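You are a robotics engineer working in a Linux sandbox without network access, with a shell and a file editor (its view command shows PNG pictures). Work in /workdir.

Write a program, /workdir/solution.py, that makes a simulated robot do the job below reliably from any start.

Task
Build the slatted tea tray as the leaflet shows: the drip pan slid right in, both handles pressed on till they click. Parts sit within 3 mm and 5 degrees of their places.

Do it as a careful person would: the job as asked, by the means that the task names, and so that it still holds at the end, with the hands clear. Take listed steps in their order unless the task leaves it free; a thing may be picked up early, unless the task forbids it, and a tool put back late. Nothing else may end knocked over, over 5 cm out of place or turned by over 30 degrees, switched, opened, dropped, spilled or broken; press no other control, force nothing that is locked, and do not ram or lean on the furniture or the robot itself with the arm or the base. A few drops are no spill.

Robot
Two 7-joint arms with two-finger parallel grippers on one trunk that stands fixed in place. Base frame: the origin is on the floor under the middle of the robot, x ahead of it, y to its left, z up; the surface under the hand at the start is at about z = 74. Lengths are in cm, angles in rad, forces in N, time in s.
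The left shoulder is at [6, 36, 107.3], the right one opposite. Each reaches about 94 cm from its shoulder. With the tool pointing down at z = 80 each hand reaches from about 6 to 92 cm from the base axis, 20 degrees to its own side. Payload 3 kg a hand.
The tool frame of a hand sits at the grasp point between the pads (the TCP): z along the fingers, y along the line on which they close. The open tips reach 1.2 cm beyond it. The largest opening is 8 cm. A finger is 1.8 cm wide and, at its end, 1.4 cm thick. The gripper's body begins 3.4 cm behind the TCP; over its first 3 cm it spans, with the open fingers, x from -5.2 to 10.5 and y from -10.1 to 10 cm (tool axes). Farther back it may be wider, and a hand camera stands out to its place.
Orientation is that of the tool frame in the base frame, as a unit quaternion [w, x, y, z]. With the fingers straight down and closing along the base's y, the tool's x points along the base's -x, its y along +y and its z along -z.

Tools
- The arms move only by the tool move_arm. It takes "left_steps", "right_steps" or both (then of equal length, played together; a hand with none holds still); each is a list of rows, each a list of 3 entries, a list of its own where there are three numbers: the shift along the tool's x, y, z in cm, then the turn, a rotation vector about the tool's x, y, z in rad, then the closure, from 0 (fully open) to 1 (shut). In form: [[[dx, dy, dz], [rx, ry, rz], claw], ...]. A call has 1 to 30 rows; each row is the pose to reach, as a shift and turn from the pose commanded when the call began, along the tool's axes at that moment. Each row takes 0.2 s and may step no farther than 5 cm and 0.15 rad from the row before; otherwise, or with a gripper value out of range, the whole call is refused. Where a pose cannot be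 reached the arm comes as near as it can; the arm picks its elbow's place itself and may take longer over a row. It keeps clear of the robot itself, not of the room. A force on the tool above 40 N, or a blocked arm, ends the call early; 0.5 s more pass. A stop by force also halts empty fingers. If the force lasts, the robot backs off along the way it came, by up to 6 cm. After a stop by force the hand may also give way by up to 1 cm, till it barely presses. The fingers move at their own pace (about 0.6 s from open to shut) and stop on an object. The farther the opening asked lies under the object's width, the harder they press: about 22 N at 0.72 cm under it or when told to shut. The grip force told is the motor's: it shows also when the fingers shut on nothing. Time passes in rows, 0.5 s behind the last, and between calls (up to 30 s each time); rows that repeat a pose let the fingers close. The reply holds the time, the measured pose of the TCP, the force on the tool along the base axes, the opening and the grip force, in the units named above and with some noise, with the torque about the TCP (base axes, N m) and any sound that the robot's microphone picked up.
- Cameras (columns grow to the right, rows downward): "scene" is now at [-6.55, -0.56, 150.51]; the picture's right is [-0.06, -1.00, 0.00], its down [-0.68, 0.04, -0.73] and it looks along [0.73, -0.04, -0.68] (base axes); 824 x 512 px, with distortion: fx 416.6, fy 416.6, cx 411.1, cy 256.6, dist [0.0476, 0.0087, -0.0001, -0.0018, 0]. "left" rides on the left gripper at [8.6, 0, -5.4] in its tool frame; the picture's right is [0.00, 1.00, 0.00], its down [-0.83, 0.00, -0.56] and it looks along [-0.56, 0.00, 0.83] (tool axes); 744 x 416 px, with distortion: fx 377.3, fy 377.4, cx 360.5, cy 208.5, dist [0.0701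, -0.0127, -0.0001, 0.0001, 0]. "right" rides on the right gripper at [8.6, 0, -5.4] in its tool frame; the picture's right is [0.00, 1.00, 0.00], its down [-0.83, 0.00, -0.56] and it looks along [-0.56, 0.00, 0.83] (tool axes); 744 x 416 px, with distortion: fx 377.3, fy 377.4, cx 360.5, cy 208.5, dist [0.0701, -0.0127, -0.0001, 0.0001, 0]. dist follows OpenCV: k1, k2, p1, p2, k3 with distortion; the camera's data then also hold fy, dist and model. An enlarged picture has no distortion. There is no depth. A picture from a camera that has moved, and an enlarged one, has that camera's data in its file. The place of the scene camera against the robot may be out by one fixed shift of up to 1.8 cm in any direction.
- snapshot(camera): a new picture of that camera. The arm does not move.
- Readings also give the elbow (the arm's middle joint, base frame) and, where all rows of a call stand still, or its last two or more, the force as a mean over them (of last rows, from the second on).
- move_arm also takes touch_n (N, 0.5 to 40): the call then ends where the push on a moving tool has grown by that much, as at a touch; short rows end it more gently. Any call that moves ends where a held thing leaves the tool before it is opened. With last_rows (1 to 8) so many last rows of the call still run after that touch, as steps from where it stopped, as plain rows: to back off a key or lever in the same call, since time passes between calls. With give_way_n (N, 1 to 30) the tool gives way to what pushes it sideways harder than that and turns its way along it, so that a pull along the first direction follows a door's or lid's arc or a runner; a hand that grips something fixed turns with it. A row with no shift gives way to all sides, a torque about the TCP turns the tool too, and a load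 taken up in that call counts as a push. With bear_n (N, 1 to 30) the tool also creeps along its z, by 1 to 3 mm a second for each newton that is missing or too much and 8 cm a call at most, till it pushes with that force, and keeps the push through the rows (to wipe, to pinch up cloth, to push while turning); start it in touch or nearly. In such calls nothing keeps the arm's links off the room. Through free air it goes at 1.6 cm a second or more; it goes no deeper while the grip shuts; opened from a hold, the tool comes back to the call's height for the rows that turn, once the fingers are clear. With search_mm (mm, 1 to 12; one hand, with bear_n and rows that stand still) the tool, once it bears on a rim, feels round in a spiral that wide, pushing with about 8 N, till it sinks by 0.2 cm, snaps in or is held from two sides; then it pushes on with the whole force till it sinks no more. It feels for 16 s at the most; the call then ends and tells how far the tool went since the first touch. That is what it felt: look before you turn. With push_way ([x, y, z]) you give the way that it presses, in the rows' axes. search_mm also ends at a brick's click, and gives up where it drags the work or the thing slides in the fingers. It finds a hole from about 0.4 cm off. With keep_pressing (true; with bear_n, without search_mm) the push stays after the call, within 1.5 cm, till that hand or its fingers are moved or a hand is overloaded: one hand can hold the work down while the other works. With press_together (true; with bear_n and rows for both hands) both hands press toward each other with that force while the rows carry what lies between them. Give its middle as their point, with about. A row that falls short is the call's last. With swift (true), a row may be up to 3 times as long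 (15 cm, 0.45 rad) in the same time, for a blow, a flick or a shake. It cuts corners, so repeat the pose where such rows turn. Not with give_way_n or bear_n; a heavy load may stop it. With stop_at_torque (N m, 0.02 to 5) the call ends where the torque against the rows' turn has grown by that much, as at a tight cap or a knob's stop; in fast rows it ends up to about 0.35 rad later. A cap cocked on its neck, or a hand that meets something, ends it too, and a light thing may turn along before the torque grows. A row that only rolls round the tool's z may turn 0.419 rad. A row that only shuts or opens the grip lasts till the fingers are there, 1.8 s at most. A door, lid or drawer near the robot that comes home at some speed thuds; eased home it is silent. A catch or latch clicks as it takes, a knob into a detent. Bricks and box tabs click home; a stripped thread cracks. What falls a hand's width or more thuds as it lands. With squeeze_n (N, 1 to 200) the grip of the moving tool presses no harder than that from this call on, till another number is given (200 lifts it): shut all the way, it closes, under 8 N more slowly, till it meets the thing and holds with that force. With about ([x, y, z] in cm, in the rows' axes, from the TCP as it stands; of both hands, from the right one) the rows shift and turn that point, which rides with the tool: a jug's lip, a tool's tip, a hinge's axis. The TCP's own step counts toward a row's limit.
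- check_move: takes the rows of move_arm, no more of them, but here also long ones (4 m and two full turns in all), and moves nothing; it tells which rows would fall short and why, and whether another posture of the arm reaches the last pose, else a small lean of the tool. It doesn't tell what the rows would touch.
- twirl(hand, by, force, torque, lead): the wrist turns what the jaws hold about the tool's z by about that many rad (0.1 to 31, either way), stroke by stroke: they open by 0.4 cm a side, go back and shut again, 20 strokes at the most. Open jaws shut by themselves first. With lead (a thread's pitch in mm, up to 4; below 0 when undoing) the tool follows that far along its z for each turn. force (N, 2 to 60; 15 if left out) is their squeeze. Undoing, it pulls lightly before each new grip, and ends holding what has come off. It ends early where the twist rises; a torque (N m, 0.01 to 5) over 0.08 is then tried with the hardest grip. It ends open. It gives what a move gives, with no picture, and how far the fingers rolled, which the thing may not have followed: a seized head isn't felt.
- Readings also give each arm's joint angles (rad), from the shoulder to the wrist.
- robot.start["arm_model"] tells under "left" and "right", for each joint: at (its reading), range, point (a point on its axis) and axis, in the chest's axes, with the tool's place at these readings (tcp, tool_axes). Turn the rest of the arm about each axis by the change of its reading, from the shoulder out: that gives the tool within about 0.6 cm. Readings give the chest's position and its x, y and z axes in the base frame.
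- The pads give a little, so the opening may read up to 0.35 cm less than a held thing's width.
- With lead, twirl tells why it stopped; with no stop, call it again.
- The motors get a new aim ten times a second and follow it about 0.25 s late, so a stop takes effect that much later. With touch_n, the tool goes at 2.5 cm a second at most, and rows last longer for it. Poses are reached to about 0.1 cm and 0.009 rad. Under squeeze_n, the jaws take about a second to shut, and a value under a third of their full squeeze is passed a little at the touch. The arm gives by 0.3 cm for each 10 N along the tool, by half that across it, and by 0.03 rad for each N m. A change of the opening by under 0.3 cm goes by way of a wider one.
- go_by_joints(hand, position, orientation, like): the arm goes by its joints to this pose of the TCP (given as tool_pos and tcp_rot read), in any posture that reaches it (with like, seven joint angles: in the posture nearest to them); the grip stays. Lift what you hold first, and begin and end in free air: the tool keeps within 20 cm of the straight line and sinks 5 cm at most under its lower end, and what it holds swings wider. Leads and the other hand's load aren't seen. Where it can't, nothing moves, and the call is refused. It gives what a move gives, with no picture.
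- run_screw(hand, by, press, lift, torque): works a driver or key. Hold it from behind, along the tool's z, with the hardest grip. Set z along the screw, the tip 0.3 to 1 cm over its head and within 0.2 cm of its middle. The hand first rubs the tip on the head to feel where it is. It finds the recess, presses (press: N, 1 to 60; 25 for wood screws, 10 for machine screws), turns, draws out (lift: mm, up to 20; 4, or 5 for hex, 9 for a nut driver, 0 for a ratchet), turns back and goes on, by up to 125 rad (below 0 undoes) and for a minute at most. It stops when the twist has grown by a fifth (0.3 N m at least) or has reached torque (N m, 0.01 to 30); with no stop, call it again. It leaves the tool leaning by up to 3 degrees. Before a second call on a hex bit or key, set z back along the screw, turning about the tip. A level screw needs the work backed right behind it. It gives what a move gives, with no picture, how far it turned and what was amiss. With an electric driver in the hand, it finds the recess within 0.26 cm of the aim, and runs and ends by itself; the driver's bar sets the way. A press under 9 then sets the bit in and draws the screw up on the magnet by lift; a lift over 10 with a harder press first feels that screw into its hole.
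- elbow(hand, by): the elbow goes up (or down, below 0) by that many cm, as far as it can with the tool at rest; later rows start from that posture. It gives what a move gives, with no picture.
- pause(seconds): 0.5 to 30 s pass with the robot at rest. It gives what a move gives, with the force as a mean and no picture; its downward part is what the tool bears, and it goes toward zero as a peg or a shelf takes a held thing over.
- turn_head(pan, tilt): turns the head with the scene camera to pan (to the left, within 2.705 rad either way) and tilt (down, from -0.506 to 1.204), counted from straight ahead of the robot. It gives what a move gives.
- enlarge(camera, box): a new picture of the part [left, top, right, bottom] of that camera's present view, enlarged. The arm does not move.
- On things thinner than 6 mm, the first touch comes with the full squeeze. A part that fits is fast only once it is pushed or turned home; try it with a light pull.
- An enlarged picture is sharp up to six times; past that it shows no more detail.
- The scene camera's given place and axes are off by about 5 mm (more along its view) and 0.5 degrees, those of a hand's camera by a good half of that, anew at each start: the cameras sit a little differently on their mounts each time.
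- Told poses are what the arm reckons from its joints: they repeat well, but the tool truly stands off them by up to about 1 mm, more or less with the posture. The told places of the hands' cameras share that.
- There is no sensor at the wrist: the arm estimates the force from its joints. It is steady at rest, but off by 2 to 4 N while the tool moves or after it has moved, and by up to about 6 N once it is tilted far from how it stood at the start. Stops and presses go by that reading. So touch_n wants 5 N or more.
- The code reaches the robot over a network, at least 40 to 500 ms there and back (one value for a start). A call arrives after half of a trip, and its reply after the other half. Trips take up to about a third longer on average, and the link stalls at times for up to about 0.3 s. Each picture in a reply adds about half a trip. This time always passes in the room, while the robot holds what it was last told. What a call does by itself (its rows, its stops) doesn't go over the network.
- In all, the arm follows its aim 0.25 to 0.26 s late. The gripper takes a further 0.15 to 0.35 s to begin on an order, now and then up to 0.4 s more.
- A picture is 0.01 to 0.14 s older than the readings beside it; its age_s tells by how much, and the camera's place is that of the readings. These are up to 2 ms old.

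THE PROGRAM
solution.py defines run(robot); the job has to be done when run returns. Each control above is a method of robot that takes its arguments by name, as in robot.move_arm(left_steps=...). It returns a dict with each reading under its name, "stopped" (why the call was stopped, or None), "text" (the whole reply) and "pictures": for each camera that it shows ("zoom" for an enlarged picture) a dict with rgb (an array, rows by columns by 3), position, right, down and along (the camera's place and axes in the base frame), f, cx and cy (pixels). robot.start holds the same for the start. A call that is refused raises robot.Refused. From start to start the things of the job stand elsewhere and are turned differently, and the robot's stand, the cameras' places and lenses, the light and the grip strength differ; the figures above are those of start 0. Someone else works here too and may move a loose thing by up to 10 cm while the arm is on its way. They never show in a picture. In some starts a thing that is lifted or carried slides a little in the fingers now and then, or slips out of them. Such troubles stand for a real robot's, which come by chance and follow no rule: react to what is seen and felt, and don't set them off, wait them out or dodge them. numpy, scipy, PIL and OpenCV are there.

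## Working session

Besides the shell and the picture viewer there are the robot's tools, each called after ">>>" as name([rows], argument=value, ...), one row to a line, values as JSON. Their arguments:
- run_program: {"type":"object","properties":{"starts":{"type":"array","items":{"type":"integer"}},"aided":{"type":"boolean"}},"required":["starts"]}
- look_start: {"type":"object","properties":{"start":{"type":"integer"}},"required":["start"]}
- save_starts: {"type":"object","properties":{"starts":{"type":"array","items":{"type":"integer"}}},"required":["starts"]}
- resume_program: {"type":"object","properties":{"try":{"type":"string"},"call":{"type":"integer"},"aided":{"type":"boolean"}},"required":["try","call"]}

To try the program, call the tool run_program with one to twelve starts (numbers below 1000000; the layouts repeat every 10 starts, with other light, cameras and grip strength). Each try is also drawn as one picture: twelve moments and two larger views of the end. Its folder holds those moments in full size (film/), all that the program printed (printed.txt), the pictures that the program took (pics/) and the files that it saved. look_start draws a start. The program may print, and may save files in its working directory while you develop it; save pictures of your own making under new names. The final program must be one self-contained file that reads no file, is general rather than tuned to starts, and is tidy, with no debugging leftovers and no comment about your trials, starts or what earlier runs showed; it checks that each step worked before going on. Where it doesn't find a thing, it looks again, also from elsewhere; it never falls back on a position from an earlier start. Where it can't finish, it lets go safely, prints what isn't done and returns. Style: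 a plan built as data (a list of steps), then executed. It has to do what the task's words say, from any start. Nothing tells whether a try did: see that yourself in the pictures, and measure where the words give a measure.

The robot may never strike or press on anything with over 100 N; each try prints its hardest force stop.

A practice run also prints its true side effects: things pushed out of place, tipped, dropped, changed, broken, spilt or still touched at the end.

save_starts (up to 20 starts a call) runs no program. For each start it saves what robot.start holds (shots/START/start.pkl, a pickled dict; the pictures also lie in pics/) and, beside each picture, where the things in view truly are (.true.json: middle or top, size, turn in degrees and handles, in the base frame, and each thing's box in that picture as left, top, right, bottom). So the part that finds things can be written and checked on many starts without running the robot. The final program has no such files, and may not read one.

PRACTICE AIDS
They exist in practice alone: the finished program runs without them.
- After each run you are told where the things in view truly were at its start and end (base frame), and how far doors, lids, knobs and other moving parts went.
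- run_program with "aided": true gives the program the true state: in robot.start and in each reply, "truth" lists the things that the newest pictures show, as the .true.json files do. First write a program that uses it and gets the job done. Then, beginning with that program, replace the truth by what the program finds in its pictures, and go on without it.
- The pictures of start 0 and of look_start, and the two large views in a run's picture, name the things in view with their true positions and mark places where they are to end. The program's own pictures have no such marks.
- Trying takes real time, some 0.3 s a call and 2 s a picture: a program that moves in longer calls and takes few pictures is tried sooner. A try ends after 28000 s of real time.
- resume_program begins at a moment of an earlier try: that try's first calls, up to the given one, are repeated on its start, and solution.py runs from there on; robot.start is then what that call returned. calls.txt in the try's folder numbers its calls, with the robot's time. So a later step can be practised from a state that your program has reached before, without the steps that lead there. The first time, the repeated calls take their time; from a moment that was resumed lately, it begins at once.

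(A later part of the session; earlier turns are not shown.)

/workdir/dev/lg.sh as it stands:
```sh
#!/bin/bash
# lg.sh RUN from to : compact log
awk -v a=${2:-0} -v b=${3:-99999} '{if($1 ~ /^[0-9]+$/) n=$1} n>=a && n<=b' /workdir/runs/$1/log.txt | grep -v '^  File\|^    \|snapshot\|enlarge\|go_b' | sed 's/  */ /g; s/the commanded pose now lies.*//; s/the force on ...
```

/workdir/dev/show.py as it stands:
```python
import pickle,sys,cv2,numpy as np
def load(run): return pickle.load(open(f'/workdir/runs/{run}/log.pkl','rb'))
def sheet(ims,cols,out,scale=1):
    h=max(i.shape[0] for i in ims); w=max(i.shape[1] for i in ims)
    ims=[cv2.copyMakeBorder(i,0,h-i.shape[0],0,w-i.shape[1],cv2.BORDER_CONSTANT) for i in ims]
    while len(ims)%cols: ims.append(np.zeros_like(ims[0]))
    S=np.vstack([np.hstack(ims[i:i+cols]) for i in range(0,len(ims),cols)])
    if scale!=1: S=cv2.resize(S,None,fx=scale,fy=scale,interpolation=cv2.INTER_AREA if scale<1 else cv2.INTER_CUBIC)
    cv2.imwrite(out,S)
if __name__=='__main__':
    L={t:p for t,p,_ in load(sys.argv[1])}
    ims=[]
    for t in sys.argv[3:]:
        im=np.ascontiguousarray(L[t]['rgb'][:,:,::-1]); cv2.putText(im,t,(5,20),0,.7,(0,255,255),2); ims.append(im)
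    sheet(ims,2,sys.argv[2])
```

>>> run_program(starts=[71,72,73,74,75,76,77,78,79,80])

```text
start 71: the program ran to its end; ended at 726 s after 376 calls; force stops 0; side effects: none; picture: runs/041_start71/film.png
truly, at the start (base frame, cm): tea tray frame middle [80.4, -7.0, 77.1], turned -102.0 degrees; drip pan middle [81.4, -36.2, 75.3], turned -100.0 degrees; notched bearer middle [58.9, -23.8, 74.9], turned 88.0 degrees; notched bearer middle [64.2, -35.6, 74.9], turned 100.0 degrees; dark slat middle [84.1, 7.9, 74.8], turned -96.0 degrees; pale slat middle [64.8, 8.9, 74.8], turned -87.0 degrees; dark slat middle [83.3, 12.7, 74.8], turned -101.0 degrees; pale slat middle [69.0, 20.1, 74.8], turned -93.0 degrees; dark slat middle [92.9, 20.5, 74.8], turned -106.0 degrees; pale slat middle [77.0, 26.2, 74.8], turned 66.0 degrees; tray handle middle [61.3, 2.3, 75.5], turned -70.0 degrees; tray handle middle [63.0, -7.6, 75.5], turned -23.0 degrees; needle case middle [58.0, 45.5, 72.9], turned -85.0 degrees; wax tin middle [66.0, 46.5, 73.0], turned -90.0 degrees; reel middle [75.0, 47.0, 73.2], turned -90.0 degrees
truly, at the end (base frame, cm): tea tray frame middle [75.7, -26.7, 77.1], turned 101.0 degrees; drip pan middle [78.0, -26.3, 75.8], turned 101.0 degrees; notched bearer middle [79.8, -26.0, 77.5], turned 101.0 degrees; notched bearer middle [71.6, -27.6, 77.5], turned 101.0 degrees; dark slat middle [76.0, -28.2, 78.5], turned -79.0 degrees; pale slat middle [76.5, -30.9, 78.5], turned -79.0 degrees; dark slat middle [77.0, -33.7, 78.5], turned -79.0 degrees; pale slat middle [75.5, -25.4, 78.5], turned 100.0 degrees; dark slat middle [74.9, -22.7, 78.5], turned -80.0 degrees; pale slat middle [74.4, -19.9, 78.5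], turned -79.0 degrees; tray handle middle [73.9, -17.1, 80.8], turned -80.0 degrees; tray handle middle [77.5, -36.4, 80.8], turned -79.0 degrees
truly, parts that move: kit box inner wall turns from 90 (shut) to 0 (open) degrees: -0 at the start, -0 to -0 on the way, -0 at the end
160 dark slat in notch 3: the fingers shut to 0.00 cm on what should be 1.3 cm wide
273 pale slat in notch 4: the part slipped out of the fingers
285 pale slat in notch 4: the part slipped out of the fingers
376 The tray is built.

start 72: the program ran to its end; ended at 415 s after 211 calls; force stops 0; side effects: none; picture: runs/041_start72/film.png
truly, at the start (base frame, cm): tea tray frame middle [80.8, -9.0, 77.1], turned -111.0 degrees; drip pan middle [81.6, -37.2, 75.3], turned -171.0 degrees; notched bearer middle [60.8, -18.8, 74.9], turned -92.0 degrees; notched bearer middle [64.5, -37.5, 74.9], turned 93.0 degrees; dark slat middle [85.1, 10.1, 74.8], turned -86.0 degrees; pale slat middle [67.0, 8.1, 74.8], turned 78.0 degrees; dark slat middle [83.5, 14.2, 74.8], turned -90.0 degrees; pale slat middle [64.1, 16.2, 74.8], turned -99.0 degrees; dark slat middle [92.4, 23.1, 74.8], turned 158.0 degrees; pale slat middle [65.8, 29.7, 74.8], turned -165.0 degrees; tray handle middle [63.0, -0.3, 75.5], turned 90.0 degrees; tray handle middle [63.4, -4.5, 75.5], turned -78.0 degrees; needle case middle [58.0, 45.5, 72.9], turned -85.0 degrees; wax tin middle [66.0, 46.5, 73.0], turned -90.0 degrees; reel middle [75.0, 47.0, 73.2], turned -90.0 degrees
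truly, at the end (base frame, cm): tea tray frame middle [78.5, -28.4, 77.1], turned -80.0 degrees; drip pan middle [76.2, -28.8, 75.8], turned -80.0 degrees; notched bearer middle [74.4, -29.1, 77.5], turned -80.0 degrees; notched bearer middle [82.7, -27.6, 77.5], turned 100.0 degrees; dark slat middle [78.3, -27.0, 78.5], turned -80.0 degrees; pale slat middle [67.0, 8.1, 74.8], turned 78.0 degrees; dark slat middle [77.2, -21.5, 78.5], turned -80.0 degrees; pale slat middle [64.1, 16.2, 74.8], turned -99.0 degrees; dark slat middle [92.4, 23.1, 74.8], turned 158.0 degrees; pale slat middle [65.8, 29.7, 74.8], turned -165.0 degrees; tray handle middle [63.0, -0.3, 75.5], turned 90.0 degrees; tray handle middle [63.4, -4.5, 75.5], turned -78.0 degrees
truly, parts that move: kit box inner wall turns from 90 (shut) to 0 (open) degrees: -0 at the start, -0 to -0 on the way, -0 at the end
199 dark slat in notch 5: the dark slat cannot be moved from where it lies
204 dark slat in notch 5: the dark slat cannot be moved from where it lies
205 dark slat in notch 5: the dark slat cannot be moved from where it lies
206 dark slat in notch 5: the dark slat cannot be moved from where it lies
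207 dark slat in notch 5: the dark slat cannot be moved from where it lies
208 dark slat in notch 5: the dark slat cannot be moved from where it lies
209 dark slat in notch 5: the dark slat cannot be moved from where it lies
210 dark slat in notch 5: the dark slat cannot be moved from where it lies
211 dark slat in notch 5: the dark slat cannot be moved from where it lies
211 Not done: dark slat in notch 5, pale slat in notch 2, pale slat in notch 4, pale slat in notch 6, left handle, right handle

start 73: the program ran to its end; ended at 620 s after 319 calls; force stops 0; side effects: none; picture: runs/041_start73/film.png
truly, at the start (base frame, cm): tea tray frame middle [81.0, -14.0, 77.1], turned -81.0 degrees; drip pan middle [82.8, -40.6, 75.3], turned -93.0 degrees; notched bearer middle [60.6, -24.2, 74.9], turned 116.0 degrees; notched bearer middle [68.9, -24.0, 74.9], turned 91.0 degrees; dark slat middle [84.3, 1.1, 74.8], turned -95.0 degrees; pale slat middle [60.2, 1.6, 74.8], turned -47.0 degrees; dark slat middle [82.4, 9.2, 74.8], turned 67.0 degrees; pale slat middle [64.4, 9.9, 74.8], turned -96.0 degrees; dark slat middle [80.3, 20.5, 74.8], turned -153.0 degrees; pale slat middle [63.4, 17.7, 74.8], turned -127.0 degrees; tray handle middle [64.8, -6.4, 75.5], turned -93.0 degrees; tray handle middle [60.5, -12.4, 75.5], turned -83.0 degrees; wax tin middle [66.0, 41.5, 73.0], turned -90.0 degrees; needle case middle [58.0, 40.5, 72.9], turned -85.0 degrees; reel middle [75.0, 42.0, 73.2], turned -90.0 degrees; kit box inner wall middle [66.0, 51.9, 72.1], turned to -0.0 degrees (shut 90.0, open 0.0)
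truly, at the end (base frame, cm): tea tray frame middle [76.1, -25.4, 77.1], turned 110.0 degrees; drip pan middle [78.3, -24.7, 75.8], turned 110.0 degrees; notched bearer middle [72.1, -26.9, 77.5], turned 110.0 degrees; notched bearer middle [80.0, -24.0, 77.5], turned 110.0 degrees; dark slat middle [74.6, -21.5, 78.5], turned -70.0 degrees; pale slat middle [77.5, -29.4, 78.5], turned -70.0 degrees; dark slat middle [76.5, -26.8, 78.5], turned 110.0 degrees; pale slat middle [75.6, -24.1, 78.5], turned -70.0 degrees; dark slat middle [78.4, -32.0, 78.5], turned -70.0 degrees; pale slat middle [73.7, -18.9, 78.5], turned 110.0 degrees; tray handle middle [72.7, -16.2, 80.8], turned -70.0 degrees; tray handle middle [79.5, -34.7, 80.8], turned -70.0 degrees
truly, parts that move: kit box inner wall turns from 90 (shut) to 0 (open) degrees: -0 at the start, -0 to -0 on the way, -0 at the end
319 The tray is built.

start 74: the program ran to its end; ended at 621 s after 344 calls; force stops 0; side effects: none; picture: runs/041_start74/film.png
truly, at the start (base frame, cm): tea tray frame middle [80.1, -10.1, 77.1], turned 78.0 degrees; drip pan middle [83.4, -39.3, 75.3], turned -88.0 degrees; notched bearer middle [59.4, -34.8, 74.9], turned -77.0 degrees; notched bearer middle [66.4, -19.9, 74.9], turned -85.0 degrees; dark slat middle [82.7, 6.5, 74.8], turned -94.0 degrees; pale slat middle [64.5, 8.0, 74.8], turned -77.0 degrees; dark slat middle [81.7, 12.3, 74.8], turned -79.0 degrees; pale slat middle [67.9, 19.7, 74.8], turned -86.0 degrees; dark slat middle [90.2, 23.9, 74.8], turned 71.0 degrees; pale slat middle [71.4, 25.3, 74.8], turned -105.0 degrees; tray handle middle [62.2, 2.3, 75.5], turned -80.0 degrees; tray handle middle [58.1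, -4.2, 75.5], turned 117.0 degrees; needle case middle [58.0, 45.5, 72.9], turned -85.0 degrees; wax tin middle [66.0, 46.5, 73.0], turned -90.0 degrees
truly, at the end (base frame, cm): tea tray frame middle [78.3, -34.1, 77.1], turned 71.0 degrees; drip pan middle [80.6, -34.8, 75.8], turned 70.0 degrees; notched bearer middle [82.2, -35.5, 77.5], turned -109.0 degrees; notched bearer middle [74.3, -32.7, 77.5], turned -110.0 degrees; dark slat middle [77.8, -35.4, 78.5], turned -109.0 degrees; pale slat middle [76.8, -38.0, 78.5], turned -109.0 degrees; dark slat middle [75.9, -40.7, 78.5], turned -109.0 degrees; pale slat middle [78.7, -32.8, 78.5], turned -110.0 degrees; dark slat middle [79.6, -30.2, 78.5], turned 71.0 degrees; pale slat middle [80.6, -27.5, 78.5], turned -109.0 degrees; tray handle middle [81.5, -24.8, 80.8], turned -110.0 degrees; tray handle middle [75.0, -43.4, 80.8], turned 71.0 degrees
truly, parts that move: kit box inner wall turns from 90 (shut) to 0 (open) degrees: -0 at the start, -0 to -0 on the way, -0 at the end
344 The tray is built.

start 75: the program ran to its end; ended at 697 s after 373 calls; force stops 0; side effects: none; picture: runs/041_start75/film.png
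truly, at the start (base frame, cm): tea tray frame middle [80.3, -16.2, 77.1], turned -177.0 degrees; drip pan middle [85.5, -44.2, 75.3], turned -162.0 degrees; notched bearer middle [59.9, -31.3, 74.9], turned -85.0 degrees; notched bearer middle [77.2, -30.2, 74.9], turned 3.0 degrees; dark slat middle [84.6, -1.4, 74.8], turned -62.0 degrees; pale slat middle [70.6, 4.9, 74.8], turned 3.0 degrees; dark slat middle [80.8, 13.6, 74.8], turned -115.0 degrees; pale slat middle [63.9, 10.3, 74.8], turned -159.0 degrees; dark slat middle [93.1, 22.1, 74.8], turned -111.0 degrees; pale slat middle [75.6, 25.9, 74.8], turned -99.0 degrees; tray handle middle [61.5, 1.1, 75.5], turned -88.0 degrees; tray handle middle [60.5, -11.9, 75.5], turned 30.0 degrees; needle case middle [58.0, 45.5, 72.9], turned -85.0 degrees; wax tin middle [66.0, 46.5, 73.0], turned -90.0 degrees
truly, at the end (base frame, cm): tea tray frame middle [75.6, -26.8, 77.1], turned -69.0 degrees; drip pan middle [73.5, -27.6, 75.8], turned -70.0 degrees; notched bearer middle [79.6, -25.3, 77.5], turned -69.0 degrees; notched bearer middle [71.8, -28.2, 77.5], turned -69.0 degrees; dark slat middle [75.1, -25.4, 78.5], turned -69.0 degrees; pale slat middle [74.2, -22.8, 78.5], turned -69.0 degrees; dark slat middle [73.2, -20.2, 78.5], turned -69.0 degrees; pale slat middle [76.1, -28.0, 78.5], turned 111.0 degrees; dark slat middle [77.1, -30.7, 78.5], turned 111.0 degrees; pale slat middle [78.1, -33.3, 78.5], turned -69.0 degrees; tray handle middle [79.1, -36.0, 80.8], turned -69.0 degrees; tray handle middle [72.2, -17.5, 80.8], turned 111.0 degrees
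truly, parts that move: kit box inner wall turns from 90 (shut) to 0 (open) degrees: -0 at the start, -0 to -0 on the way, -0 at the end
146 front bearer: the right hand did not get there (stopped in row 5 (right hand): the force on the tool changed by as much as was asked; the commanded pose now lies on the row's line, as far along as the tool got)
373 The tray is built.

start 76: the program ran to its end; ended at 614 s after 346 calls; force stops 0; side effects: none; picture: runs/041_start76/film.png
truly, at the start (base frame, cm): tea tray frame middle [79.8, -12.4, 77.1], turned -89.0 degrees; drip pan middle [82.0, -37.0, 75.3], turned -86.0 degrees; notched bearer middle [60.5, -28.3, 74.9], turned 96.0 degrees; notched bearer middle [66.2, -19.0, 74.9], turned -95.0 degrees; dark slat middle [80.9, 10.7, 74.8], turned -61.0 degrees; pale slat middle [63.9, 5.9, 74.8], turned -74.0 degrees; dark slat middle [87.1, 19.9, 74.8], turned 87.0 degrees; pale slat middle [65.3, 11.4, 74.8], turned -98.0 degrees; dark slat middle [81.1, 30.5, 74.8], turned -158.0 degrees; pale slat middle [69.7, 21.0, 74.8], turned 129.0 degrees; tray handle middle [63.4, -1.4, 75.5], turned 52.0 degrees; tray handle middle [58.5, -7.8, 75.5], turned 97.0 degrees; needle case middle [58.0, 45.5, 72.9], turned -85.0 degrees; wax tin middle [66.0, 46.5, 73.0], turned -90.0 degrees; reel middle [75.0, 47.0, 73.2], turned -90.0 degrees; kit box inner wall middle [66.0, 56.9, 72.1], turned to -0.0 degrees (shut 90.0, open 0.0)
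truly, at the end (base frame, cm): tea tray frame middle [77.0, -32.5, 77.1], turned 71.0 degrees; drip pan middle [79.2, -33.2, 75.8], turned 71.0 degrees; notched bearer middle [73.1, -31.1, 77.5], turned 71.0 degrees; notched bearer middle [81.0, -33.9, 77.5], turned -109.0 degrees; dark slat middle [74.8, -39.1, 78.5], turned -109.0 degrees; pale slat middle [75.6, -36.4, 78.5], turned -109.0 degrees; dark slat middle [78.4, -28.5, 78.5], turned 71.0 degrees; pale slat middle [77.4, -31.1, 78.5], turned -109.0 degrees; dark slat middle [76.5, -33.8, 78.5], turned 71.0 degrees; pale slat middle [79.3, -25.9, 78.5], turned 71.0 degrees; tray handle middle [80.3, -23.2, 80.8], turned -110.0 degrees; tray handle middle [73.8, -41.8, 80.8], turned 71.0 degrees
truly, parts that move: kit box inner wall turns from 90 (shut) to 0 (open) degrees: -0 at the start, -0 to -0 on the way, -0 at the end
109 front bearer: the part slipped out of the fingers
152 dark slat in notch 1: the part slipped out of the fingers
346 The tray is built.

start 77: the program ran to its end; ended at 1094 s after 464 calls; force stops 0; side effects: none; picture: runs/041_start77/film.png
truly, at the start (base frame, cm): tea tray frame middle [81.7, -19.0, 77.1], turned -93.0 degrees; drip pan middle [82.8, -45.5, 75.3], turned -97.0 degrees; notched bearer middle [60.0, -40.2, 74.9], turned 108.0 degrees; notched bearer middle [66.9, -28.7, 74.9], turned -97.0 degrees; dark slat middle [85.5, -3.4, 74.8], turned -96.0 degrees; pale slat middle [63.0, -0.3, 74.8], turned -102.0 degrees; dark slat middle [85.8, 2.8, 74.8], turned -98.0 degrees; pale slat middle [68.6, 5.6, 74.8], turned -89.0 degrees; dark slat middle [80.3, 13.0, 74.8], turned -20.0 degrees; pale slat middle [70.9, 14.8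, 74.8], turned 157.0 degrees; tray handle middle [61.2, -11.6, 75.5], turned -95.0 degrees; tray handle middle [68.7, -8.1, 75.5], turned -21.0 degrees; needle case middle [58.0, 35.5, 72.9], turned -85.0 degrees; wax tin middle [66.0, 36.5, 73.0], turned -90.0 degrees
truly, at the end (base frame, cm): tea tray frame middle [78.6, -35.9, 77.1], turned 80.0 degrees; drip pan middle [82.3, -36.6, 75.8], turned 80.0 degrees; notched bearer middle [74.5, -35.1, 77.5], turned 80.0 degrees; notched bearer middle [82.8, -36.6, 77.5], turned -100.0 degrees; dark slat middle [78.3, -37.2, 78.5], turned -100.0 degrees; pale slat middle [63.0, -0.3, 74.8], turned -102.0 degrees; dark slat middle [79.3, -31.5, 78.6], turned -100.0 degrees; pale slat middle [68.6, 5.6, 74.8], turned -89.0 degrees; dark slat middle [77.4, -42.8, 78.5], turned -100.0 degrees; pale slat middle [70.9, 14.8, 74.8], turned 157.0 degrees; tray handle middle [61.2, -11.6, 75.5], turned -95.0 degrees; tray handle middle [61.0, -20.4, 75.5], turned -15.0 degrees
truly, parts that move: kit box inner wall turns from 90 (shut) to 0 (open) degrees: -0 at the start, -0 to -0 on the way, -0 at the end
39 drip pan: the bearer lies on another face than it seemed to
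99 back bearer: the part slipped out of the fingers
111 back bearer: the part slipped out of the fingers
147 pushing the bearer with the right hand
224 dark slat in notch 3: the part slipped out of the fingers
276 dark slat in notch 5: the part slipped out of the fingers
299 dark slat in notch 5: the dark slat in notch 5 does not settle
322 dark slat in notch 5: the dark slat in notch 5 does not settle
345 dark slat in notch 5: the dark slat in notch 5 does not settle
368 dark slat in notch 5: the dark slat in notch 5 does not settle
391 dark slat in notch 5: the dark slat in notch 5 does not settle
414 dark slat in notch 5: the dark slat in notch 5 does not settle
437 dark slat in notch 5: the dark slat in notch 5 does not settle
460 dark slat in notch 5: the dark slat in notch 5 does not settle
464 Not done: dark slat in notch 5, pale slat in notch 2, pale slat in notch 4, pale slat in notch 6, left handle, right handle

start 78: the program ran to its end; ended at 860 s after 414 calls; force stops 0; side effects: none; picture: runs/041_start78/film.png
truly, at the start (base frame, cm): tea tray frame middle [80.2, -14.5, 77.1], turned -92.0 degrees; drip pan middle [80.2, -37.3, 75.3], turned 7.0 degrees; notched bearer middle [58.1, -26.9, 74.9], turned -85.0 degrees; notched bearer middle [62.9, -29.2, 74.9], turned -90.0 degrees; dark slat middle [82.4, -0.3, 74.8], turned -87.0 degrees; pale slat middle [66.2, 7.0, 74.8], turned 85.0 degrees; dark slat middle [86.8, 8.0, 74.8], turned -112.0 degrees; pale slat middle [61.3, 17.2, 74.8], turned -134.0 degrees; dark slat middle [77.3, 18.2, 74.8], turned 43.0 degrees; pale slat middle [69.8, 19.8, 74.8], turned 2.0 degrees; tray handle middle [64.2, -3.0, 75.5], turned 124.0 degrees; tray handle middle [66.1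, -15.1, 75.5], turned 60.0 degrees; needle case middle [58.0, 40.5, 72.9], turned -85.0 degrees; wax tin middle [66.0, 41.5, 73.0], turned -90.0 degrees
truly, at the end (base frame, cm): tea tray frame middle [75.4, -23.5, 77.1], turned 91.0 degrees; drip pan middle [77.7, -23.4, 75.8], turned 91.0 degrees; notched bearer middle [71.2, -23.6, 77.5], turned -89.0 degrees; notched bearer middle [79.6, -23.5, 77.5], turned 91.0 degrees; dark slat middle [75.4, -24.9, 78.5], turned -90.0 degrees; pale slat middle [75.5, -27.8, 78.5], turned 90.0 degrees; dark slat middle [75.3, -19.4, 78.5], turned -90.0 degrees; pale slat middle [75.3, -22.2, 78.5], turned 91.0 degrees; dark slat middle [75.5, -30.5, 78.5], turned 91.0 degrees; pale slat middle [75.3, -16.6, 78.5], turned -89.0 degrees; tray handle middle [75.2, -13.7, 80.8], turned 91.0 degrees; tray handle middle [75.5, -33.4, 80.8], turned 91.0 degrees
truly, parts that move: kit box inner wall turns from 90 (shut) to 0 (open) degrees: -0 at the start, -0 to -0 on the way, -0 at the end
102 back bearer: the right hand did not get there (stopped in row 4 (right hand): the force on the tool changed by as much as was asked; the commanded pose now lies on the row's line, as far along as the tool got)
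110 back bearer: the bearer lies on another face than it seemed to
115 rolling the bearer back
148 rolling the bearer back
150 front bearer: the bearer lies on another face than it seemed to
169 rolling the bearer back
414 The tray is built.

start 79: the program ran to its end; ended at 708 s after 360 calls; force stops 0; side effects: none; picture: runs/041_start79/film.png
truly, at the start (base frame, cm): tea tray frame middle [80.4, -10.9, 77.1], turned 99.0 degrees; drip pan middle [82.1, -37.9, 75.3], turned -10.0 degrees; notched bearer middle [58.9, -30.0, 74.9], turned 80.0 degrees; notched bearer middle [65.9, -24.5, 74.9], turned -100.0 degrees; dark slat middle [74.9, 4.6, 74.8], turned -81.0 degrees; pale slat middle [66.5, 9.0, 74.8], turned -91.0 degrees; dark slat middle [82.0, 10.9, 74.8], turned -89.0 degrees; pale slat middle [67.7, 15.9, 74.8], turned -96.0 degrees; dark slat middle [80.0, 22.7, 74.8], turned 163.0 degrees; pale slat middle [67.9, 21.4, 74.8], turned -94.0 degrees; tray handle middle [63.9, 2.2, 75.5], turned -144.0 degrees; tray handle middle [62.8, -6.2, 75.5], turned -57.0 degrees; needle case middle [58.0, 45.5, 72.9], turned -85.0 degrees; wax tin middle [66.0, 46.5, 73.0], turned -90.0 degrees; reel middle [75.0, 47.0, 73.2], turned -90.0 degrees; kit box inner wall middle [66.0, 56.9, 72.1], turned to -0.0 degrees (shut 90.0, open 0.0)
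truly, at the end (base frame, cm): tea tray frame middle [78.2, -28.1, 77.1], turned 80.0 degrees; drip pan middle [80.6, -28.6, 75.8], turned 80.0 degrees; notched bearer middle [82.4, -28.9, 77.5], turned 80.0 degrees; notched bearer middle [74.1, -27.4, 77.5], turned -100.0 degrees; dark slat middle [77.0, -35.0, 78.5], turned -100.0 degrees; pale slat middle [77.5, -32.3, 78.5], turned -100.0 degrees; dark slat middle [78.9, -24.0, 78.5], turned -100.0 degrees; pale slat middle [78.4, -26.8, 78.5], turned -100.0 degrees; dark slat middle [78.0, -29.5, 78.5], turned 80.0 degrees; pale slat middle [79.4, -21.2, 78.5], turned -100.0 degrees; tray handle middle [79.9, -18.4, 80.8], turned 80.0 degrees; tray handle middle [76.5, -37.8, 80.8], turned -100.0 degrees
truly, parts that move: kit box inner wall turns from 90 (shut) to 0 (open) degrees: -0 at the start, -0 to -0 on the way, -0 at the end
204 dark slat in notch 5: the fingers shut to 0.00 cm on what should be 1.3 cm wide
360 The tray is built.

start 80: the program ran to its end; ended at 891 s after 476 calls; force stops 0; side effects: none; picture: runs/041_start80/film.png
truly, at the start (base frame, cm): tea tray frame middle [81.6, -9.5, 77.1], turned -89.0 degrees; drip pan middle [80.8, -42.9, 75.3], turned 93.0 degrees; notched bearer middle [61.2, -31.4, 74.9], turned -93.0 degrees; notched bearer middle [77.8, -28.1, 74.9], turned 168.0 degrees; dark slat middle [82.3, 5.6, 74.8], turned -85.0 degrees; pale slat middle [67.1, 8.2, 74.8], turned 90.0 degrees; dark slat middle [82.8, 14.5, 74.8], turned 97.0 degrees; pale slat middle [69.9, 21.9, 74.8], turned 172.0 degrees; dark slat middle [82.7, 19.4, 74.8], turned 79.0 degrees; pale slat middle [61.2, 24.6, 74.8], turned 37.0 degrees; tray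 handle middle [58.1, -1.9, 75.5], turned 17.0 degrees; tray handle middle [66.4, -7.7, 75.5], turned -48.0 degrees; needle case middle [58.0, 45.5, 72.9], turned -85.0 degrees
truly, at the end (base frame, cm): tea tray frame middle [77.4, -28.1, 77.1], turned 100.0 degrees; drip pan middle [79.7, -27.8, 75.8], turned 100.0 degrees; notched bearer middle [73.3, -28.9, 77.5], turned -80.0 degrees; notched bearer middle [81.6, -27.4, 77.5], turned 100.0 degrees; dark slat middle [76.7, -24.0, 78.5], turned -79.0 degrees; pale slat middle [78.2, -32.3, 78.5], turned 100.0 degrees; dark slat middle [77.7, -29.6, 78.5], turned 100.0 degrees; pale slat middle [76.2, -21.3, 78.5], turned -80.0 degrees; dark slat middle [78.6, -35.0, 78.5], turned 101.0 degrees; pale slat middle [77.1, -26.8, 78.5], turned -80.0 degrees; tray handle middle [75.7, -18.4, 80.8], turned -80.0 degrees; tray handle middle [79.2, -37.8, 80.8], turned -79.0 degrees
truly, parts that move: kit box inner wall turns from 90 (shut) to 0 (open) degrees: -0 at the start, -0 to -0 on the way, -0 at the end
43 drip pan: the part slipped out of the fingers
275 pale slat in notch 2: the fingers shut to 0.00 cm on what should be 1.3 cm wide
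356 pale slat in notch 6: the part slipped out of the fingers
372 taking up the stray pale slat
402 pale slat in notch 6: the pale slat lies on another face than it seemed to
407 rolling the pale slat back
476 The tray is built.
```

```bash
cd /workdir; grep -E "survey|##" runs/041_start72/log.txt | grep -v "moving:" | cut -c1-260 | head -24; echo; grep -E "survey|##" runs/041_start77/log.txt | cut -c1-230 | head -90
```

```text
   survey real 110 cpu 17 frame [  80.82   -9.03 -111.26] bearer[61,-19,88] bearer[64,-38,93] pan[80,-31,-171] dark s[92,23,68] pale s[64,16,171] pale s[66,30,104] dark s[85,10,4] pale s[67,8,168] dark s[84,14,0] handle[63,0,0] handle[63,-5,12]
## 36 moving the pan with the right hand
   survey real 145 cpu 21 frame [  80.82   -9.03 -111.25] bearer[61,-19,88] pan[80,-34,-165] bearer[64,-38,93] pale s[66,30,104] pale s[64,16,171] dark s[92,23,68] dark s[85,10,4] pale s[67,8,168] dark s[84,14,0] handle[63,0,0] handle[63,-5,12]
## 48 moving the frame with the right hand
   survey real 189 cpu 26 frame [80.65 -8.64  0.  ] bearer[61,-19,88] pan[80,-34,-165] bearer[64,-38,93] pale s[66,30,104] pale s[64,16,171] dark s[92,23,68] dark s[85,10,4] pale s[67,8,168] dark s[84,14,0] handle[63,0,0] handle[63,-5,12]
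## 86 moving the frame with the right hand
   survey real 325 cpu 34 frame [ 78.87 -27.97 -80.2 ] bearer[61,-19,88] pale s[66,30,104] dark s[92,23,68] bearer[64,-38,93] pale s[64,16,171] dark s[85,10,4] pale s[67,8,168] dark s[84,14,0] handle[63,0,0] handle[63,-5,12]
## 132 moving the dark slat with the left hand
   survey real 511 cpu 43 frame [ 78.4  -28.38 -80.11] pale s[66,30,104] pale s[64,16,171] dark s[92,23,68] dark s[85,10,4] pale s[67,8,168] dark s[74,-3,60] handle[63,0,0] handle[63,-5,12]
## 165 moving the dark slat with the left hand
   survey real 611 cpu 49 frame [ 78.37 -28.39 -80.06] dark s[92,23,68] pale s[66,30,104] pale s[64,16,171] dark s[76,-2,45] pale s[67,8,168] handle[63,0,0] handle[63,-5,12]
## 199 dark slat in notch 5: the dark slat cannot be moved from where it lies
   survey real 670 cpu 53 frame [ 78.38 -28.38 -80.04] dark s[92,23,68] pale s[66,30,104] pale s[64,16,171] pale s[67,8,168] handle[63,0,0] handle[63,-5,12]
## 204 dark slat in notch 5: the dark slat cannot be moved from where it lies
   survey real 677 cpu 55 frame [ 78.38 -28.39 -80.06] dark s[92,23,68] pale s[64,16,171] pale s[66,30,104] pale s[67,8,168] handle[63,0,0] handle[63,-5,12]
## 205 dark slat in notch 5: the dark slat cannot be moved from where it lies
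   survey real 684 cpu 58 frame [ 78.38 -28.39 -80.05] dark s[92,23,68] pale s[64,16,171] pale s[66,30,104] pale s[67,8,168] handle[63,0,0] handle[63,-5,12]
## 206 dark slat in notch 5: the dark slat cannot be moved from where it lies
   survey real 692 cpu 61 frame [ 78.38 -28.39 -80.06] dark s[92,23,68] pale s[66,30,104] pale s[64,16,171] pale s[67,8,168] handle[63,0,0] handle[63,-5,12]
## 207 dark slat in notch 5: the dark slat cannot be moved from where it lies
   survey real 702 cpu 64 frame [ 78.38 -28.39 -80.04] dark s[92,23,68] pale s[66,30,104] pale s[64,16,171] pale s[67,8,168] handle[63,0,0] handle[63,-5,12]
## 208 dark slat in notch 5: the dark slat cannot be moved from where it lies
   survey real 710 cpu 67 frame [ 78.38 -28.39 -80.03] dark s[92,23,68] pale s[64,16,171] pale s[66,30,104] pale s[67,8,168] handle[63,0,0] handle[63,-5,12]
## 209 dark slat in notch 5: the dark slat cannot be moved from where it lies

   survey real 127 cpu 19 frame [ 81.72 -19.01 -93.85] bearer[60,-40,107] bearer[67,-29,82] pan[76,-45,-97] pale s[69,6,0] dark s[86,-3,173] pale s[71,15,66] dark s[80,13,70] pale s[63,0,168] dark s[86,3,171] handle[61,-11,175] ha
## 36 moving the bearer with the right hand
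## 39 drip pan: the bearer lies on another face than it seemed to
   survey real 165 cpu 26 frame [ 81.72 -19.01 -93.83] bearer[60,-40,107] bearer180[67,-31,83] pan[76,-45,-97] pale s[69,6,0] pale s[71,15,66] dark s[86,-3,173] dark s[80,13,70] pale s[63,0,168] dark s[86,3,171] handle[61,-11,175]
## 44 moving the handle with the right hand
   survey real 210 cpu 33 frame [ 81.71 -19.01 -93.82] bearer[60,-40,107] bearer180[67,-31,83] pan[76,-45,-97] pale s[69,6,0] pale s[71,15,66] dark s[86,-3,173] dark s[80,13,70] pale s[63,0,168] dark s[86,3,171] handle[61,-11,174]
## 56 moving the frame with the right hand
   survey real 259 cpu 38 frame [ 80.59 -17.51  -0.34] bearer[60,-40,107] pan[76,-45,-97] bearer180[67,-31,83] pale s[69,6,0] pale s[71,15,66] dark s[86,-3,173] dark s[80,13,70] pale s[63,0,168] dark s[86,3,171] handle[61,-11,174]
## 81 moving: held [-0.   -0.05 -0.09  0.02 -0.43 -0.08] 1.0 -2.6645352591003757e-15
## 93 moving: drip pan [ 0.03 -0.07  0.    0.   -0.04 -0.09] 0.93
## 93 moving the frame with the right hand
## 99 back bearer: the part slipped out of the fingers
   survey real 399 cpu 47 frame [ 80.35 -20.2   12.55] bearer[60,-40,107] bearer180[67,-31,83] pale s[69,6,0] pale s[71,15,66] dark s[86,-3,173] dark s[80,13,70] pale s[63,0,168] dark s[86,3,171] handle[61,-11,174] handle[61,-20,7
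## 104 moving the frame with the right hand
## 111 back bearer: the part slipped out of the fingers
   survey real 439 cpu 51 frame [ 80.41 -20.34  13.23] bearer[60,-40,107] bearer180[67,-31,83] pale s[69,6,0] pale s[71,15,66] dark s[86,-3,173] dark s[80,13,70] pale s[63,0,168] dark s[86,3,171] handle[61,-11,174] handle[61,-20,7
## 116 moving the frame with the right hand
   survey real 489 cpu 57 frame [ 79.1  -34.82  79.35] bearer[60,-40,107] bearer180[67,-31,83] pale s[69,6,0] pale s[71,15,66] dark s[86,-3,173] dark s[80,13,70] pale s[63,0,168] dark s[86,3,171] handle[61,-11,174] handle[61,-20,7
## 131 moving: drip pan [-0.04 -0.04  0.03  0.   -0.05 -0.35] 0.72
## 140 moving: held [-0.08 -0.   -0.17  0.09  0.09  0.13] 0.8440368262592008 -0.0721004708572206
## 140 moving: now [ 0.14 -0.    1.78  0.    0.   -0.15]
## 147 moving: back bearer [-0.   -0.03 -0.05  0.   -0.28 -0.1 ] 0.88
## 147 pushing the bearer with the right hand
   survey real 607 cpu 67 frame [ 78.77 -34.74  79.34] bearer[67,-24,82] pale s[69,6,0] pale s[71,15,66] dark s[86,-3,173] dark s[80,13,70] pale s[63,0,168] dark s[86,3,171] handle[61,-11,174] handle[61,-20,74]
## 164 moving: held [-0.08 -0.01 -0.03 -0.24 -0.59 -0.03] 0.8316456578993899 -0.09204924182554142
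## 164 moving: now [0.1  0.   1.76 0.   0.   0.04]
## 171 moving: front bearer [ 0.02  0.03 -0.07  0.   -0.33  0.09] 0.92
## 171 moving the dark slat with the left hand
   survey real 733 cpu 74 frame [ 78.6  -34.83  79.22] pale s[69,6,0] dark s[86,-3,173] pale s[71,15,66] pale s[63,0,168] dark s[68,-7,165] dark s[86,3,171] handle[61,-11,174] handle[61,-20,74]
## 195 moving: held [-0.27 -0.07  0.03  0.14 -0.47 -0.13] 0.9133934211935555 0.028878892622911323
## 195 moving: now [0.27 0.07 2.38 0.   0.   0.12]
## 199 moving: peck 0.0 [-0.11  0.01  0.27 -0.02  0.23 -0.08] 0.5011211073770783
## 204 moving: dark slat in notch 1 [0.08 0.   0.01 0.   0.41 0.09] 0.96
## 204 moving the dark slat with the right hand
   survey real 840 cpu 79 frame [ 78.59 -34.83  79.18] pale s[69,6,0] pale s[71,15,66] dark s[77,-7,0] pale s[63,0,168] dark s[86,3,171] handle[61,-11,174] handle[61,-20,74]
## 224 dark slat in notch 3: the part slipped out of the fingers
   survey real 871 cpu 81 frame [ 78.59 -34.83  79.18] pale s[69,6,0] dark s[77,-7,-1] pale s[71,15,66] pale s[63,0,168] dark s[86,3,171] handle[61,-11,174] handle[61,-20,74]
## 239 moving: held [-0.   -0.05 -0.12  0.1  -0.9  -0.09] 0.9789564163952449 -0.060003899960993756
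## 239 moving: now [-0.01  0.05  2.29  0.    0.    0.08]
## 243 moving: peck 0.0 [-0.02 -0.01  0.24 -0.09 -0.24 -0.07] 0.5900038999609665
## 248 moving: dark slat in notch 3 [-0.04  0.02 -0.11 -0.    0.15 -0.26] 0.97
## 248 moving the dark slat with the left hand
   survey real 986 cpu 86 frame [ 78.57 -34.83  79.2 ] pale s[69,6,0] pale s[71,15,66] dark s[78,-7,0] pale s[63,0,168] handle[61,-11,174] handle[61,-20,74]
## 274 moving: held [-0.1  -0.09 -0.26  0.04 -1.07  0.07] 0.9914419066873184 -0.01129997790037196
## 274 moving: now [ 0.08  0.07  2.34  0.    0.   -0.2 ]
## 276 dark slat in notch 5: the part slipped out of the fingers
   survey real 1038 cpu 89 frame [ 78.56 -34.83  79.16] pale s[69,6,0] pale s[71,15,66] pale s[63,0,168] handle[61,-11,174] handle[61,-20,74]
## 284 moving: dark slat in notch 5 [ 0.01 -0.07  0.1   0.    0.43 -0.35] 0.39
## 292 moving: stray [ 77.8  -30.6   78.14] (0, array([ 79.26, -30.43,  77.72,   0.  ,   0.64, 168.76])) 0.6784254973307499
## 299 moving: dark slat in notch 5 [ 0.16  0.02  0.23  0.    0.53 -0.3 ] 0.42
## 299 dark slat in notch 5: the dark slat in notch 5 does not settle
   survey real 1111 cpu 95 frame [ 78.54 -35.    79.26] pale s[69,6,0] pale s[71,15,66] pale s[63,0,168] handle[61,-11,174] handle[61,-20,74]
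## 307 moving: dark slat in notch 5 [ 0.15 -0.01  0.2   0.    0.56 -0.3 ] 0.41
## 315 moving: stray [ 77.8  -31.2   78.14] (0, array([ 79.27, -30.84,  77.8 ,  -0.  ,   0.38, -10.64])) 0.7045103195969392
## 322 moving: dark slat in notch 5 [ 0.1  -0.03  0.12 -0.    0.95  0.05] 0.4
## 322 dark slat in notch 5: the dark slat in notch 5 does not settle
   survey real 1179 cpu 100 frame [ 78.52 -35.14  79.26] pale s[69,6,0] pale s[71,15,66] pale s[63,0,168] handle[61,-11,174] handle[61,-20,74]
## 330 moving: dark slat in notch 5 [ 0.02 -0.06  0.12  0.    0.49  0.13] 0.38
## 338 moving: stray [ 77.8  -31.2   78.14] (0, array([ 79.32, -30.64,  77.73,   0.  ,   0.  , 168.65])) 0.672290559809629
## 345 moving: dark slat in notch 5 [ 0.2   0.03  0.3   0.    0.18 -0.89] 0.43
## 345 dark slat in notch 5: the dark slat in notch 5 does not settle
   survey real 1251 cpu 106 frame [ 78.51 -35.25  79.32] pale s[69,6,0] pale s[71,15,66] pale s[63,0,168] handle[61,-11,174] handle[61,-20,74]
## 353 moving: dark slat in notch 5 [ 0.2   0.04  0.3   0.    0.08 -1.05] 0.41
## 361 moving: stray [ 78.4  -31.8   78.14] (0, array([ 79.33, -31.08,  77.81,   0.  ,   1.71, -11.07])) 0.6544896483915962
## 368 moving: dark slat in notch 5 [ 0.11 -0.02  0.13 -0.    0.91 -0.01] 0.38
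## 368 dark slat in notch 5: the dark slat in notch 5 does not settle
   survey real 1319 cpu 110 frame [ 78.49 -35.41  79.4 ] pale s[69,6,0] pale s[71,15,66] pale s[63,0,168] handle[61,-11,174] handle[61,-20,74]
## 376 moving: dark slat in notch 5 [ 0.09 -0.03  0.11 -0.    1.02 -0.02] 0.39
## 384 moving: stray [ 77.8  -31.2   78.14] (0, array([ 79.25, -31.04,  77.69,   0.  ,   0.31, 168.45])) 0.6801964627130478
## 391 moving: dark slat in notch 5 [ 0.1   0.06  0.12  0.    0.92 -0.13] 0.38
## 391 dark slat in notch 5: the dark slat in notch 5 does not settle
   survey real 1393 cpu 116 frame [ 78.48 -35.54  79.36] pale s[69,6,0] pale s[71,15,66] pale s[63,0,168] handle[61,-11,174] handle[61,-20,74]
## 399 moving: dark slat in notch 5 [ 0.06  0.06  0.06 -0.    1.13 -0.41] 0.44
## 407 moving: stray [ 78.4  -31.8   78.14] (0, array([ 79.11, -31.28,  77.86,   0.  ,  -1.05, 168.79])) 0.6830480911020292
## 414 moving: dark slat in notch 5 [ 0.09 -0.    0.11  0.    0.91 -0.35] 0.47
## 414 dark slat in notch 5: the dark slat in notch 5 does not settle
   survey real 1468 cpu 121 frame [ 78.48 -35.63  79.38] pale s[69,6,0] pale s[71,15,66] pale s[63,0,168] handle[61,-11,174] handle[61,-20,74]
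## 422 moving: dark slat in notch 5 [-0.04 -0.03  0.07 -0.    0.46 -0.08] 0.44
## 430 moving: stray [ 78.4  -31.8   78.14] (0, array([ 79.32, -31.37,  77.83,   0.  ,   1.29, -11.06])) 0.6705749592150452
## 437 moving: dark slat in notch 5 [ 0.17  0.02  0.26  0.    0.36 -0.55] 0.42
## 437 dark slat in notch 5: the dark slat in notch 5 does not settle
   survey real 1547 cpu 125 frame [ 78.47 -35.79  79.43] pale s[69,6,0] pale s[71,15,66] pale s[63,0,168] handle[61,-11,174] handle[61,-20,74]
## 445 moving: dark slat in notch 5 [ 0.15 -0.04  0.22 -0.    0.49 -0.12] 0.42
## 453 moving: stray [ 78.4  -32.4   78.14] (0, array([ 79.15, -31.57,  77.78,   0.  ,  -1.03, 170.13])) 0.6549012128112889
## 460 moving: dark slat in notch 5 [-0.03 -0.06  0.07 -0.    0.38 -0.21] 0.4
## 460 dark slat in notch 5: the dark slat in notch 5 does not settle
## 464 Not done: dark slat in notch 5, pale slat in notch 2, pale slat in notch 4, pale slat in notch 6, left handle, right handle
```

```bash
cd /workdir; dev/lg.sh 041_start77 272 325 170; python3 dev/ov.py 041_start77 284c,299c,460c,131 1 2; cat dev/ov.py
```

```text
273 r move 1 [ 78.4 -30.43 85.68 -0.1 -0.12 -10.78] w 1.2 F [0.6, 0.3, -0.2] t 662.2 
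## 274 moving: held [-0.1 -0.09 -0.26 0.04 -1.07 0.07] 0.9914419066873184 -0.01129997790037196
 fit 274 frame [ 78.68 -34.81 74.14 0. 0. 79.7 ] [0.95 0.95 0.93] 384
## 274 moving: now [ 0.08 0.07 2.34 0. 0. -0.2 ]
275 r move 4 [ 79.64 -30.68 82.65 0.09 -3.45 -10.45] w 1.2 F [0.4, -0.3, 0.1] t 664.9 
276 r move 14 [ 79.3 -30.59 81.04 -0.1 -0.12 -10.55] w 0.0 F [0.7, -0.3, 0.2] t 669.1 stopped in row 14 (right hand): the held thing left the tool; the commanded pose is 
## 276 dark slat in notch 5: the part slipped out of the fingers
277 r move 1 [ 79.31 -30.59 81.05 -0.1 -0.12 -10.55] w 0.79 F [0.6, 0.1, 0.1] t 670.7 
278 r move 5 [ 79.28 -30.58 84.99 -0.11 -0.01 -10.55] w 0.79 F [0.0, -0.8, 0.2] t 672.7 
279 r move 6 [ 64.98 -24.95 96.04 0.23 0.12 -0.34] w 0.79 F [1.5, 1.1, 1.1] t 674.9 
 survey real 1038 cpu 89 frame [ 78.56 -34.83 79.16] pale s[69,6,0] pale s[71,15,66] pale s[63,0,168] handle[61,-11,174] handle[61,-20,74]
283 r move 4 [ 74.49 -36.52 91.62 0.02 -0.11 -16.21] w 8.0 F [0.8, -1.0, 0.3] t 684.9 
 fit 284 frame [ 78.66 -34.82 74.14 0. 0. 79.66] [0.9 0.86 0.85] 708
 fit 284 dark slat [ 79.41 -30.62 77.84 0. 0.43 169.3 ] [0.39 0.44 0.56] 268
## 284 moving: dark slat in notch 5 [ 0.01 -0.07 0.1 0. 0.43 -0.35] 0.39
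285 r move 8 [ 75.78 -24.99 94.3 -0.05 -0.32 -70.78] w 8.0 F [0.1, 0.3, 1.6] t 689.1 
287 r move 11 [ 71.85 -30.97 94.35 0.11 -0.12 4.36] w 8.0 F [0.2, -0.1, 0.7] t 694.0 
289 r move 11 [ 76.74 -36.5 94.3 0.01 -0.16 79.61] w 8.0 F [1.1, 0.6, 1.1] t 697.9 
291 r move 10 [ 83.22 -33.19 94.4 0.08 -0.34 154.23] w 8.0 F [1.1, 0.9, 0.6] t 701.8 
## 292 moving: stray [ 77.8 -30.6 78.14] (0, array([ 79.26, -30.43, 77.72, 0. , 0.64, 168.76])) 0.6784254973307499
 fit 286 dark slat [ 79.26 -30.43 77.72 0. 0.64 168.76] [0.22 0.45 0.3 ] 322
 fit 288 dark slat [ 79.26 -30.43 77.72 0. 0.64 168.76] [0.05 0.33 0.06] 324
 fit 290 dark slat [ 79.26 -30.43 77.72 0. 0.64 168.76] [0.37 0.41 0.1 ] 308
 fit 292 dark slat [ 79.26 -30.43 77.72 0. 0.64 168.76] [0.12 0.37 0.23] 324
293 r move 24 [ 79.4 -30.65 83.11 0.11 0.01 -10.33] w 3.85 F [0.2, -0.9, 1.0] t 710.2 
294 r move 9 {'touch_n': 8.0} [ 79.46 -30.71 80.52 0.11 0.01 -10.33] w 3.85 F [0.1, -0.9, 0.5] t 713.1 
295 r move 1 [ 79.49 -30.68 80.78 0.12 -0.1 -10.33] w 0.0 F [1.6, -0.3, 4.3] t 714.7 
296 r move 12 {'touch_n': 20.0} [ 79.19 -32.16 81.21 0.36 -0.2 -10.21] w 0.0 F [-0.3, 1.6, 13.1] t 718.1 
297 r move 2 [ 79.1 -32.33 84.54 0.11 0.01 -10.33] w 0.0 F [0.3, -1.3, -0.7] t 719.5 
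298 r move 3 [ 74.51 -36.61 91.45 -0.36 0.07 -14.48] w 8.0 F [0.6, 0.3, 1.2] t 721.3 
 fit 299 frame [ 78.66 -34.97 74.14 0. 0. 79.74] [0.91 0.86 0.85] 705
 fit 299 dark slat [ 79.25 -30.83 77.97 0. 0.53 169.44] [0.42 0.57 0.51] 269
## 299 moving: dark slat in notch 5 [ 0.16 0.02 0.23 0. 0.53 -0.3 ] 0.42
## 299 dark slat in notch 5: the dark slat in notch 5 does not settle
300 r move 1 [ 74.53 -36.61 91.42 -0.23 -0.03 -14.48] w 8.0 F [0.8, -0.2, -0.1] t 723.6 
301 r move 4 [ 74.54 -36.6 95.41 -0.23 -0.03 -14.48] w 8.0 F [1.0, 0.1, 0.9] t 725.4 
302 r move 4 [ 65. -25.03 95.95 0. -0.11 -0.23] w 8.0 F [1.9, 0.8, -0.4] t 727.2 
 survey real 1111 cpu 95 frame [ 78.54 -35. 79.26] pale s[69,6,0] pale s[71,15,66] pale s[63,0,168] handle[61,-11,174] handle[61,-20,74]
306 r move 4 [ 74.46 -36.69 91.68 0.11 0.02 -16.21] w 8.0 F [-0.3, 0.0, 1.2] t 737.5 
 fit 307 frame [ 78.66 -34.98 74.14 0. 0. 79.74] [0.88 0.87 0.85] 712
 fit 307 dark slat [ 79.26 -30.81 77.94 0. 0.56 169.44] [0.41 0.48 0.44] 269
## 307 moving: dark slat in notch 5 [ 0.15 -0.01 0.2 0. 0.56 -0.3 ] 0.41
308 r move 8 [ 75.89 -25.56 94.29 -0.12 -0.23 -71.04] w 8.0 F [0.7, -0.3, 0.9] t 741.4 
310 r move 11 [ 71.89 -31.59 94.29 0.23 0.11 3.78] w 8.0 F [0.0, 0.7, 1.1] t 745.5 
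312 r move 11 [ 76.61 -37.03 94.31 -0.1 0.23 79.13] w 8.0 F [0.1, 0.6, 0.3] t 749.5 
314 r move 11 [ 83.2 -33.93 94.32 0.05 -0.22 153.87] w 8.0 F [0.3, -1.2, 1.3] t 753.5 
## 315 moving: stray [ 77.8 -31.2 78.14] (0, array([ 79.27, -30.84, 77.8 , -0. , 0.38, -10.64])) 0.7045103195969392
 fit 309 dark slat [ 79.27 -30.84 77.8 -0. 0.38 -10.64] [0.46 0.77 0.5 ] 322
 fit 311 dark slat [ 79.27 -30.84 77.8 -0. 0.38 -10.64] [0.08 0.45 0.11] 324
 fit 313 dark slat [ 79.27 -30.84 77.8 -0. 0.38 -10.64] [0.17 0.42 0.21] 308
 fit 315 dark slat [ 79.27 -30.84 77.8 -0. 0.38 -10.64] [0.13 0.54 0.12] 324
316 r move 24 [ 79.41 -30.77 83.18 -0.22 -0.13 -10.44] w 3.81 F [0.6, -0.4, 0.7] t 761.9 
317 r move 9 {'touch_n': 8.0} [ 79.44 -30.89 80.61 0.24 -0.09 -10.44] w 3.81 F [0.0, -1.6, 0.7] t 764.7 
318 r move 1 [ 79.45 -30.83 80.75 0.24 -0.09 -10.44] w 0.0 F [-1.6, 0.3, 4.0] t 766.5 
319 r move 12 {'touch_n': 20.0} [ 79.74 -29.33 80.95 0.13 -0.22 -10.44] w 0.0 F [0.5, -3.0, 7.6] t 770.0 
320 r move 2 [ 79.69 -29.2 84.54 0.11 0.01 -10.44] w 0.0 F [-0.4, 0.1, -0.3] t 771.5 
321 r move 4 [ 74.59 -36.53 91.49 -0.02 0.11 -16.8 ] w 8.0 F [0.6, 0.6, 0.6] t 773.4 
 fit 322 frame [ 78.67 -35.11 74.14 0. 0. 79.77] [0.89 0.85 0.85] 708
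 fit 322 dark slat [ 79.32 -30.93 77.86 0. 0.95 169.83] [0.4 0.38 0.54] 268
## 322 moving: dark slat in notch 5 [ 0.1 -0.03 0.12 -0. 0.95 0.05] 0.4
## 322 dark slat in notch 5: the dark slat in notch 5 does not settle
323 r move 1 [ 74.6 -36.61 91.47 -0.13 0.1 -16.8 ] w 8.0 F [0.3, -0.6, 0.2] t 775.5 
324 r move 4 [ 74.62 -36.6 95.51 -0.13 0.1 -16.8 ] w 8.0 F [0.8, -0.6, 0.3] t 777.3 
325 r move 4 [ 64.97 -25.05 95.91 -0.11 -0. -0.11] w 8.0 F [-1.2, 0.1, 0.5] t 779.1 
# usage: ov.py RUN n[,n..] [scale] [cols] : pictures of calls n with the fits drawn (n+ 'r' raw, 'c' colour maps)
import sys,glob,json,pickle; sys.path.insert(0,'dev')
from show import sheet
for f in sorted(glob.glob('/workdir/src/*.py')): exec(open(f).read())
np.set_printoptions(precision=2,suppress=True,linewidth=200)
def rec(run): return pickle.load(open(f'/workdir/runs/{run}/rec.pkl','rb'))
def picture(run,R,n):
    c=[r for r in R if r[0]=='call' and r[1]==n][0]; (cam,p),=c[4]['pictures'].items()
    calls=[r[1] for r in R if r[0]=='call' and r[4].get('pictures')]; fs=[f for f in sorted(glob.glob(f'/workdir/runs/{run}/pics/*.png'),key=lambda f:int(f.split('/')[-1].split('_')[0])) if '/000_' not in f]
    f=fs[len(fs)-len(calls)+calls.index(n)]
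    return dict(p,rgb=cv2.imread(f)[:,:,::-1].copy())
def view(run,R,n):
    fits=[r for r in R if r[0]=='fit' and r[1]==n]; p=picture(run,R,n)
    v=View(p,white=fits[0][7] if fits else None,fingers=fits[0][6] if fits else ())
    if fits: v.pose=fits[-1][4]
    return v,p,fits
if __name__=='__main__':
    run=sys.argv[1];R=rec(run);ims=[]
    for t in sys.argv[2].split(','):
        v,p,fits=view(run,R,int(t.rstrip('rc')));im=p['rgb'][:,:,::-1].copy()
        if t[-1]=='c': im=(np.dstack([v.wood[k] for k in('dark','frame','pale')])*255).astype(np.uint8)
        im=cv2.resize(im,None,fx=2,fy=2,interpolation=cv2.INTER_CUBIC)
        last={}
        for f in fits: last[f[2] if v.fingers else len(last)]=f
        for f in (last.values() if t[-1]!='r' else ()):
            if not v.fingers and sum(f[8][:3])<2.1: continue
            for u,w in Edges(v,SHAPES[f[2]] if isinstance(f[2],str) else SHAPES[f[2][0]].rolled(f[2][1]),inv(v.pose)@f[3],f[5]).pixels: cv2.circle(im,(int(2*u+1),int(2*w+1)),1,(255,255,0) if f[2]=='frame' else (0,255,0),-1)
        cv2.putText(im,t,(5,40),0,1.4,(0,255,255),3);ims.append(im)
    sheet(ims,int(sys.argv[4]) if len(sys.argv)>4 else 2,'/workdir/pics/a.png',float(sys.argv[3]) if len(sys.argv)>3 else .5)
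```

```bash
cd /workdir; python3 dev/ov.py 041_start77 284r,460r,131r,131 0.6 2
```

```text
(no output)
```

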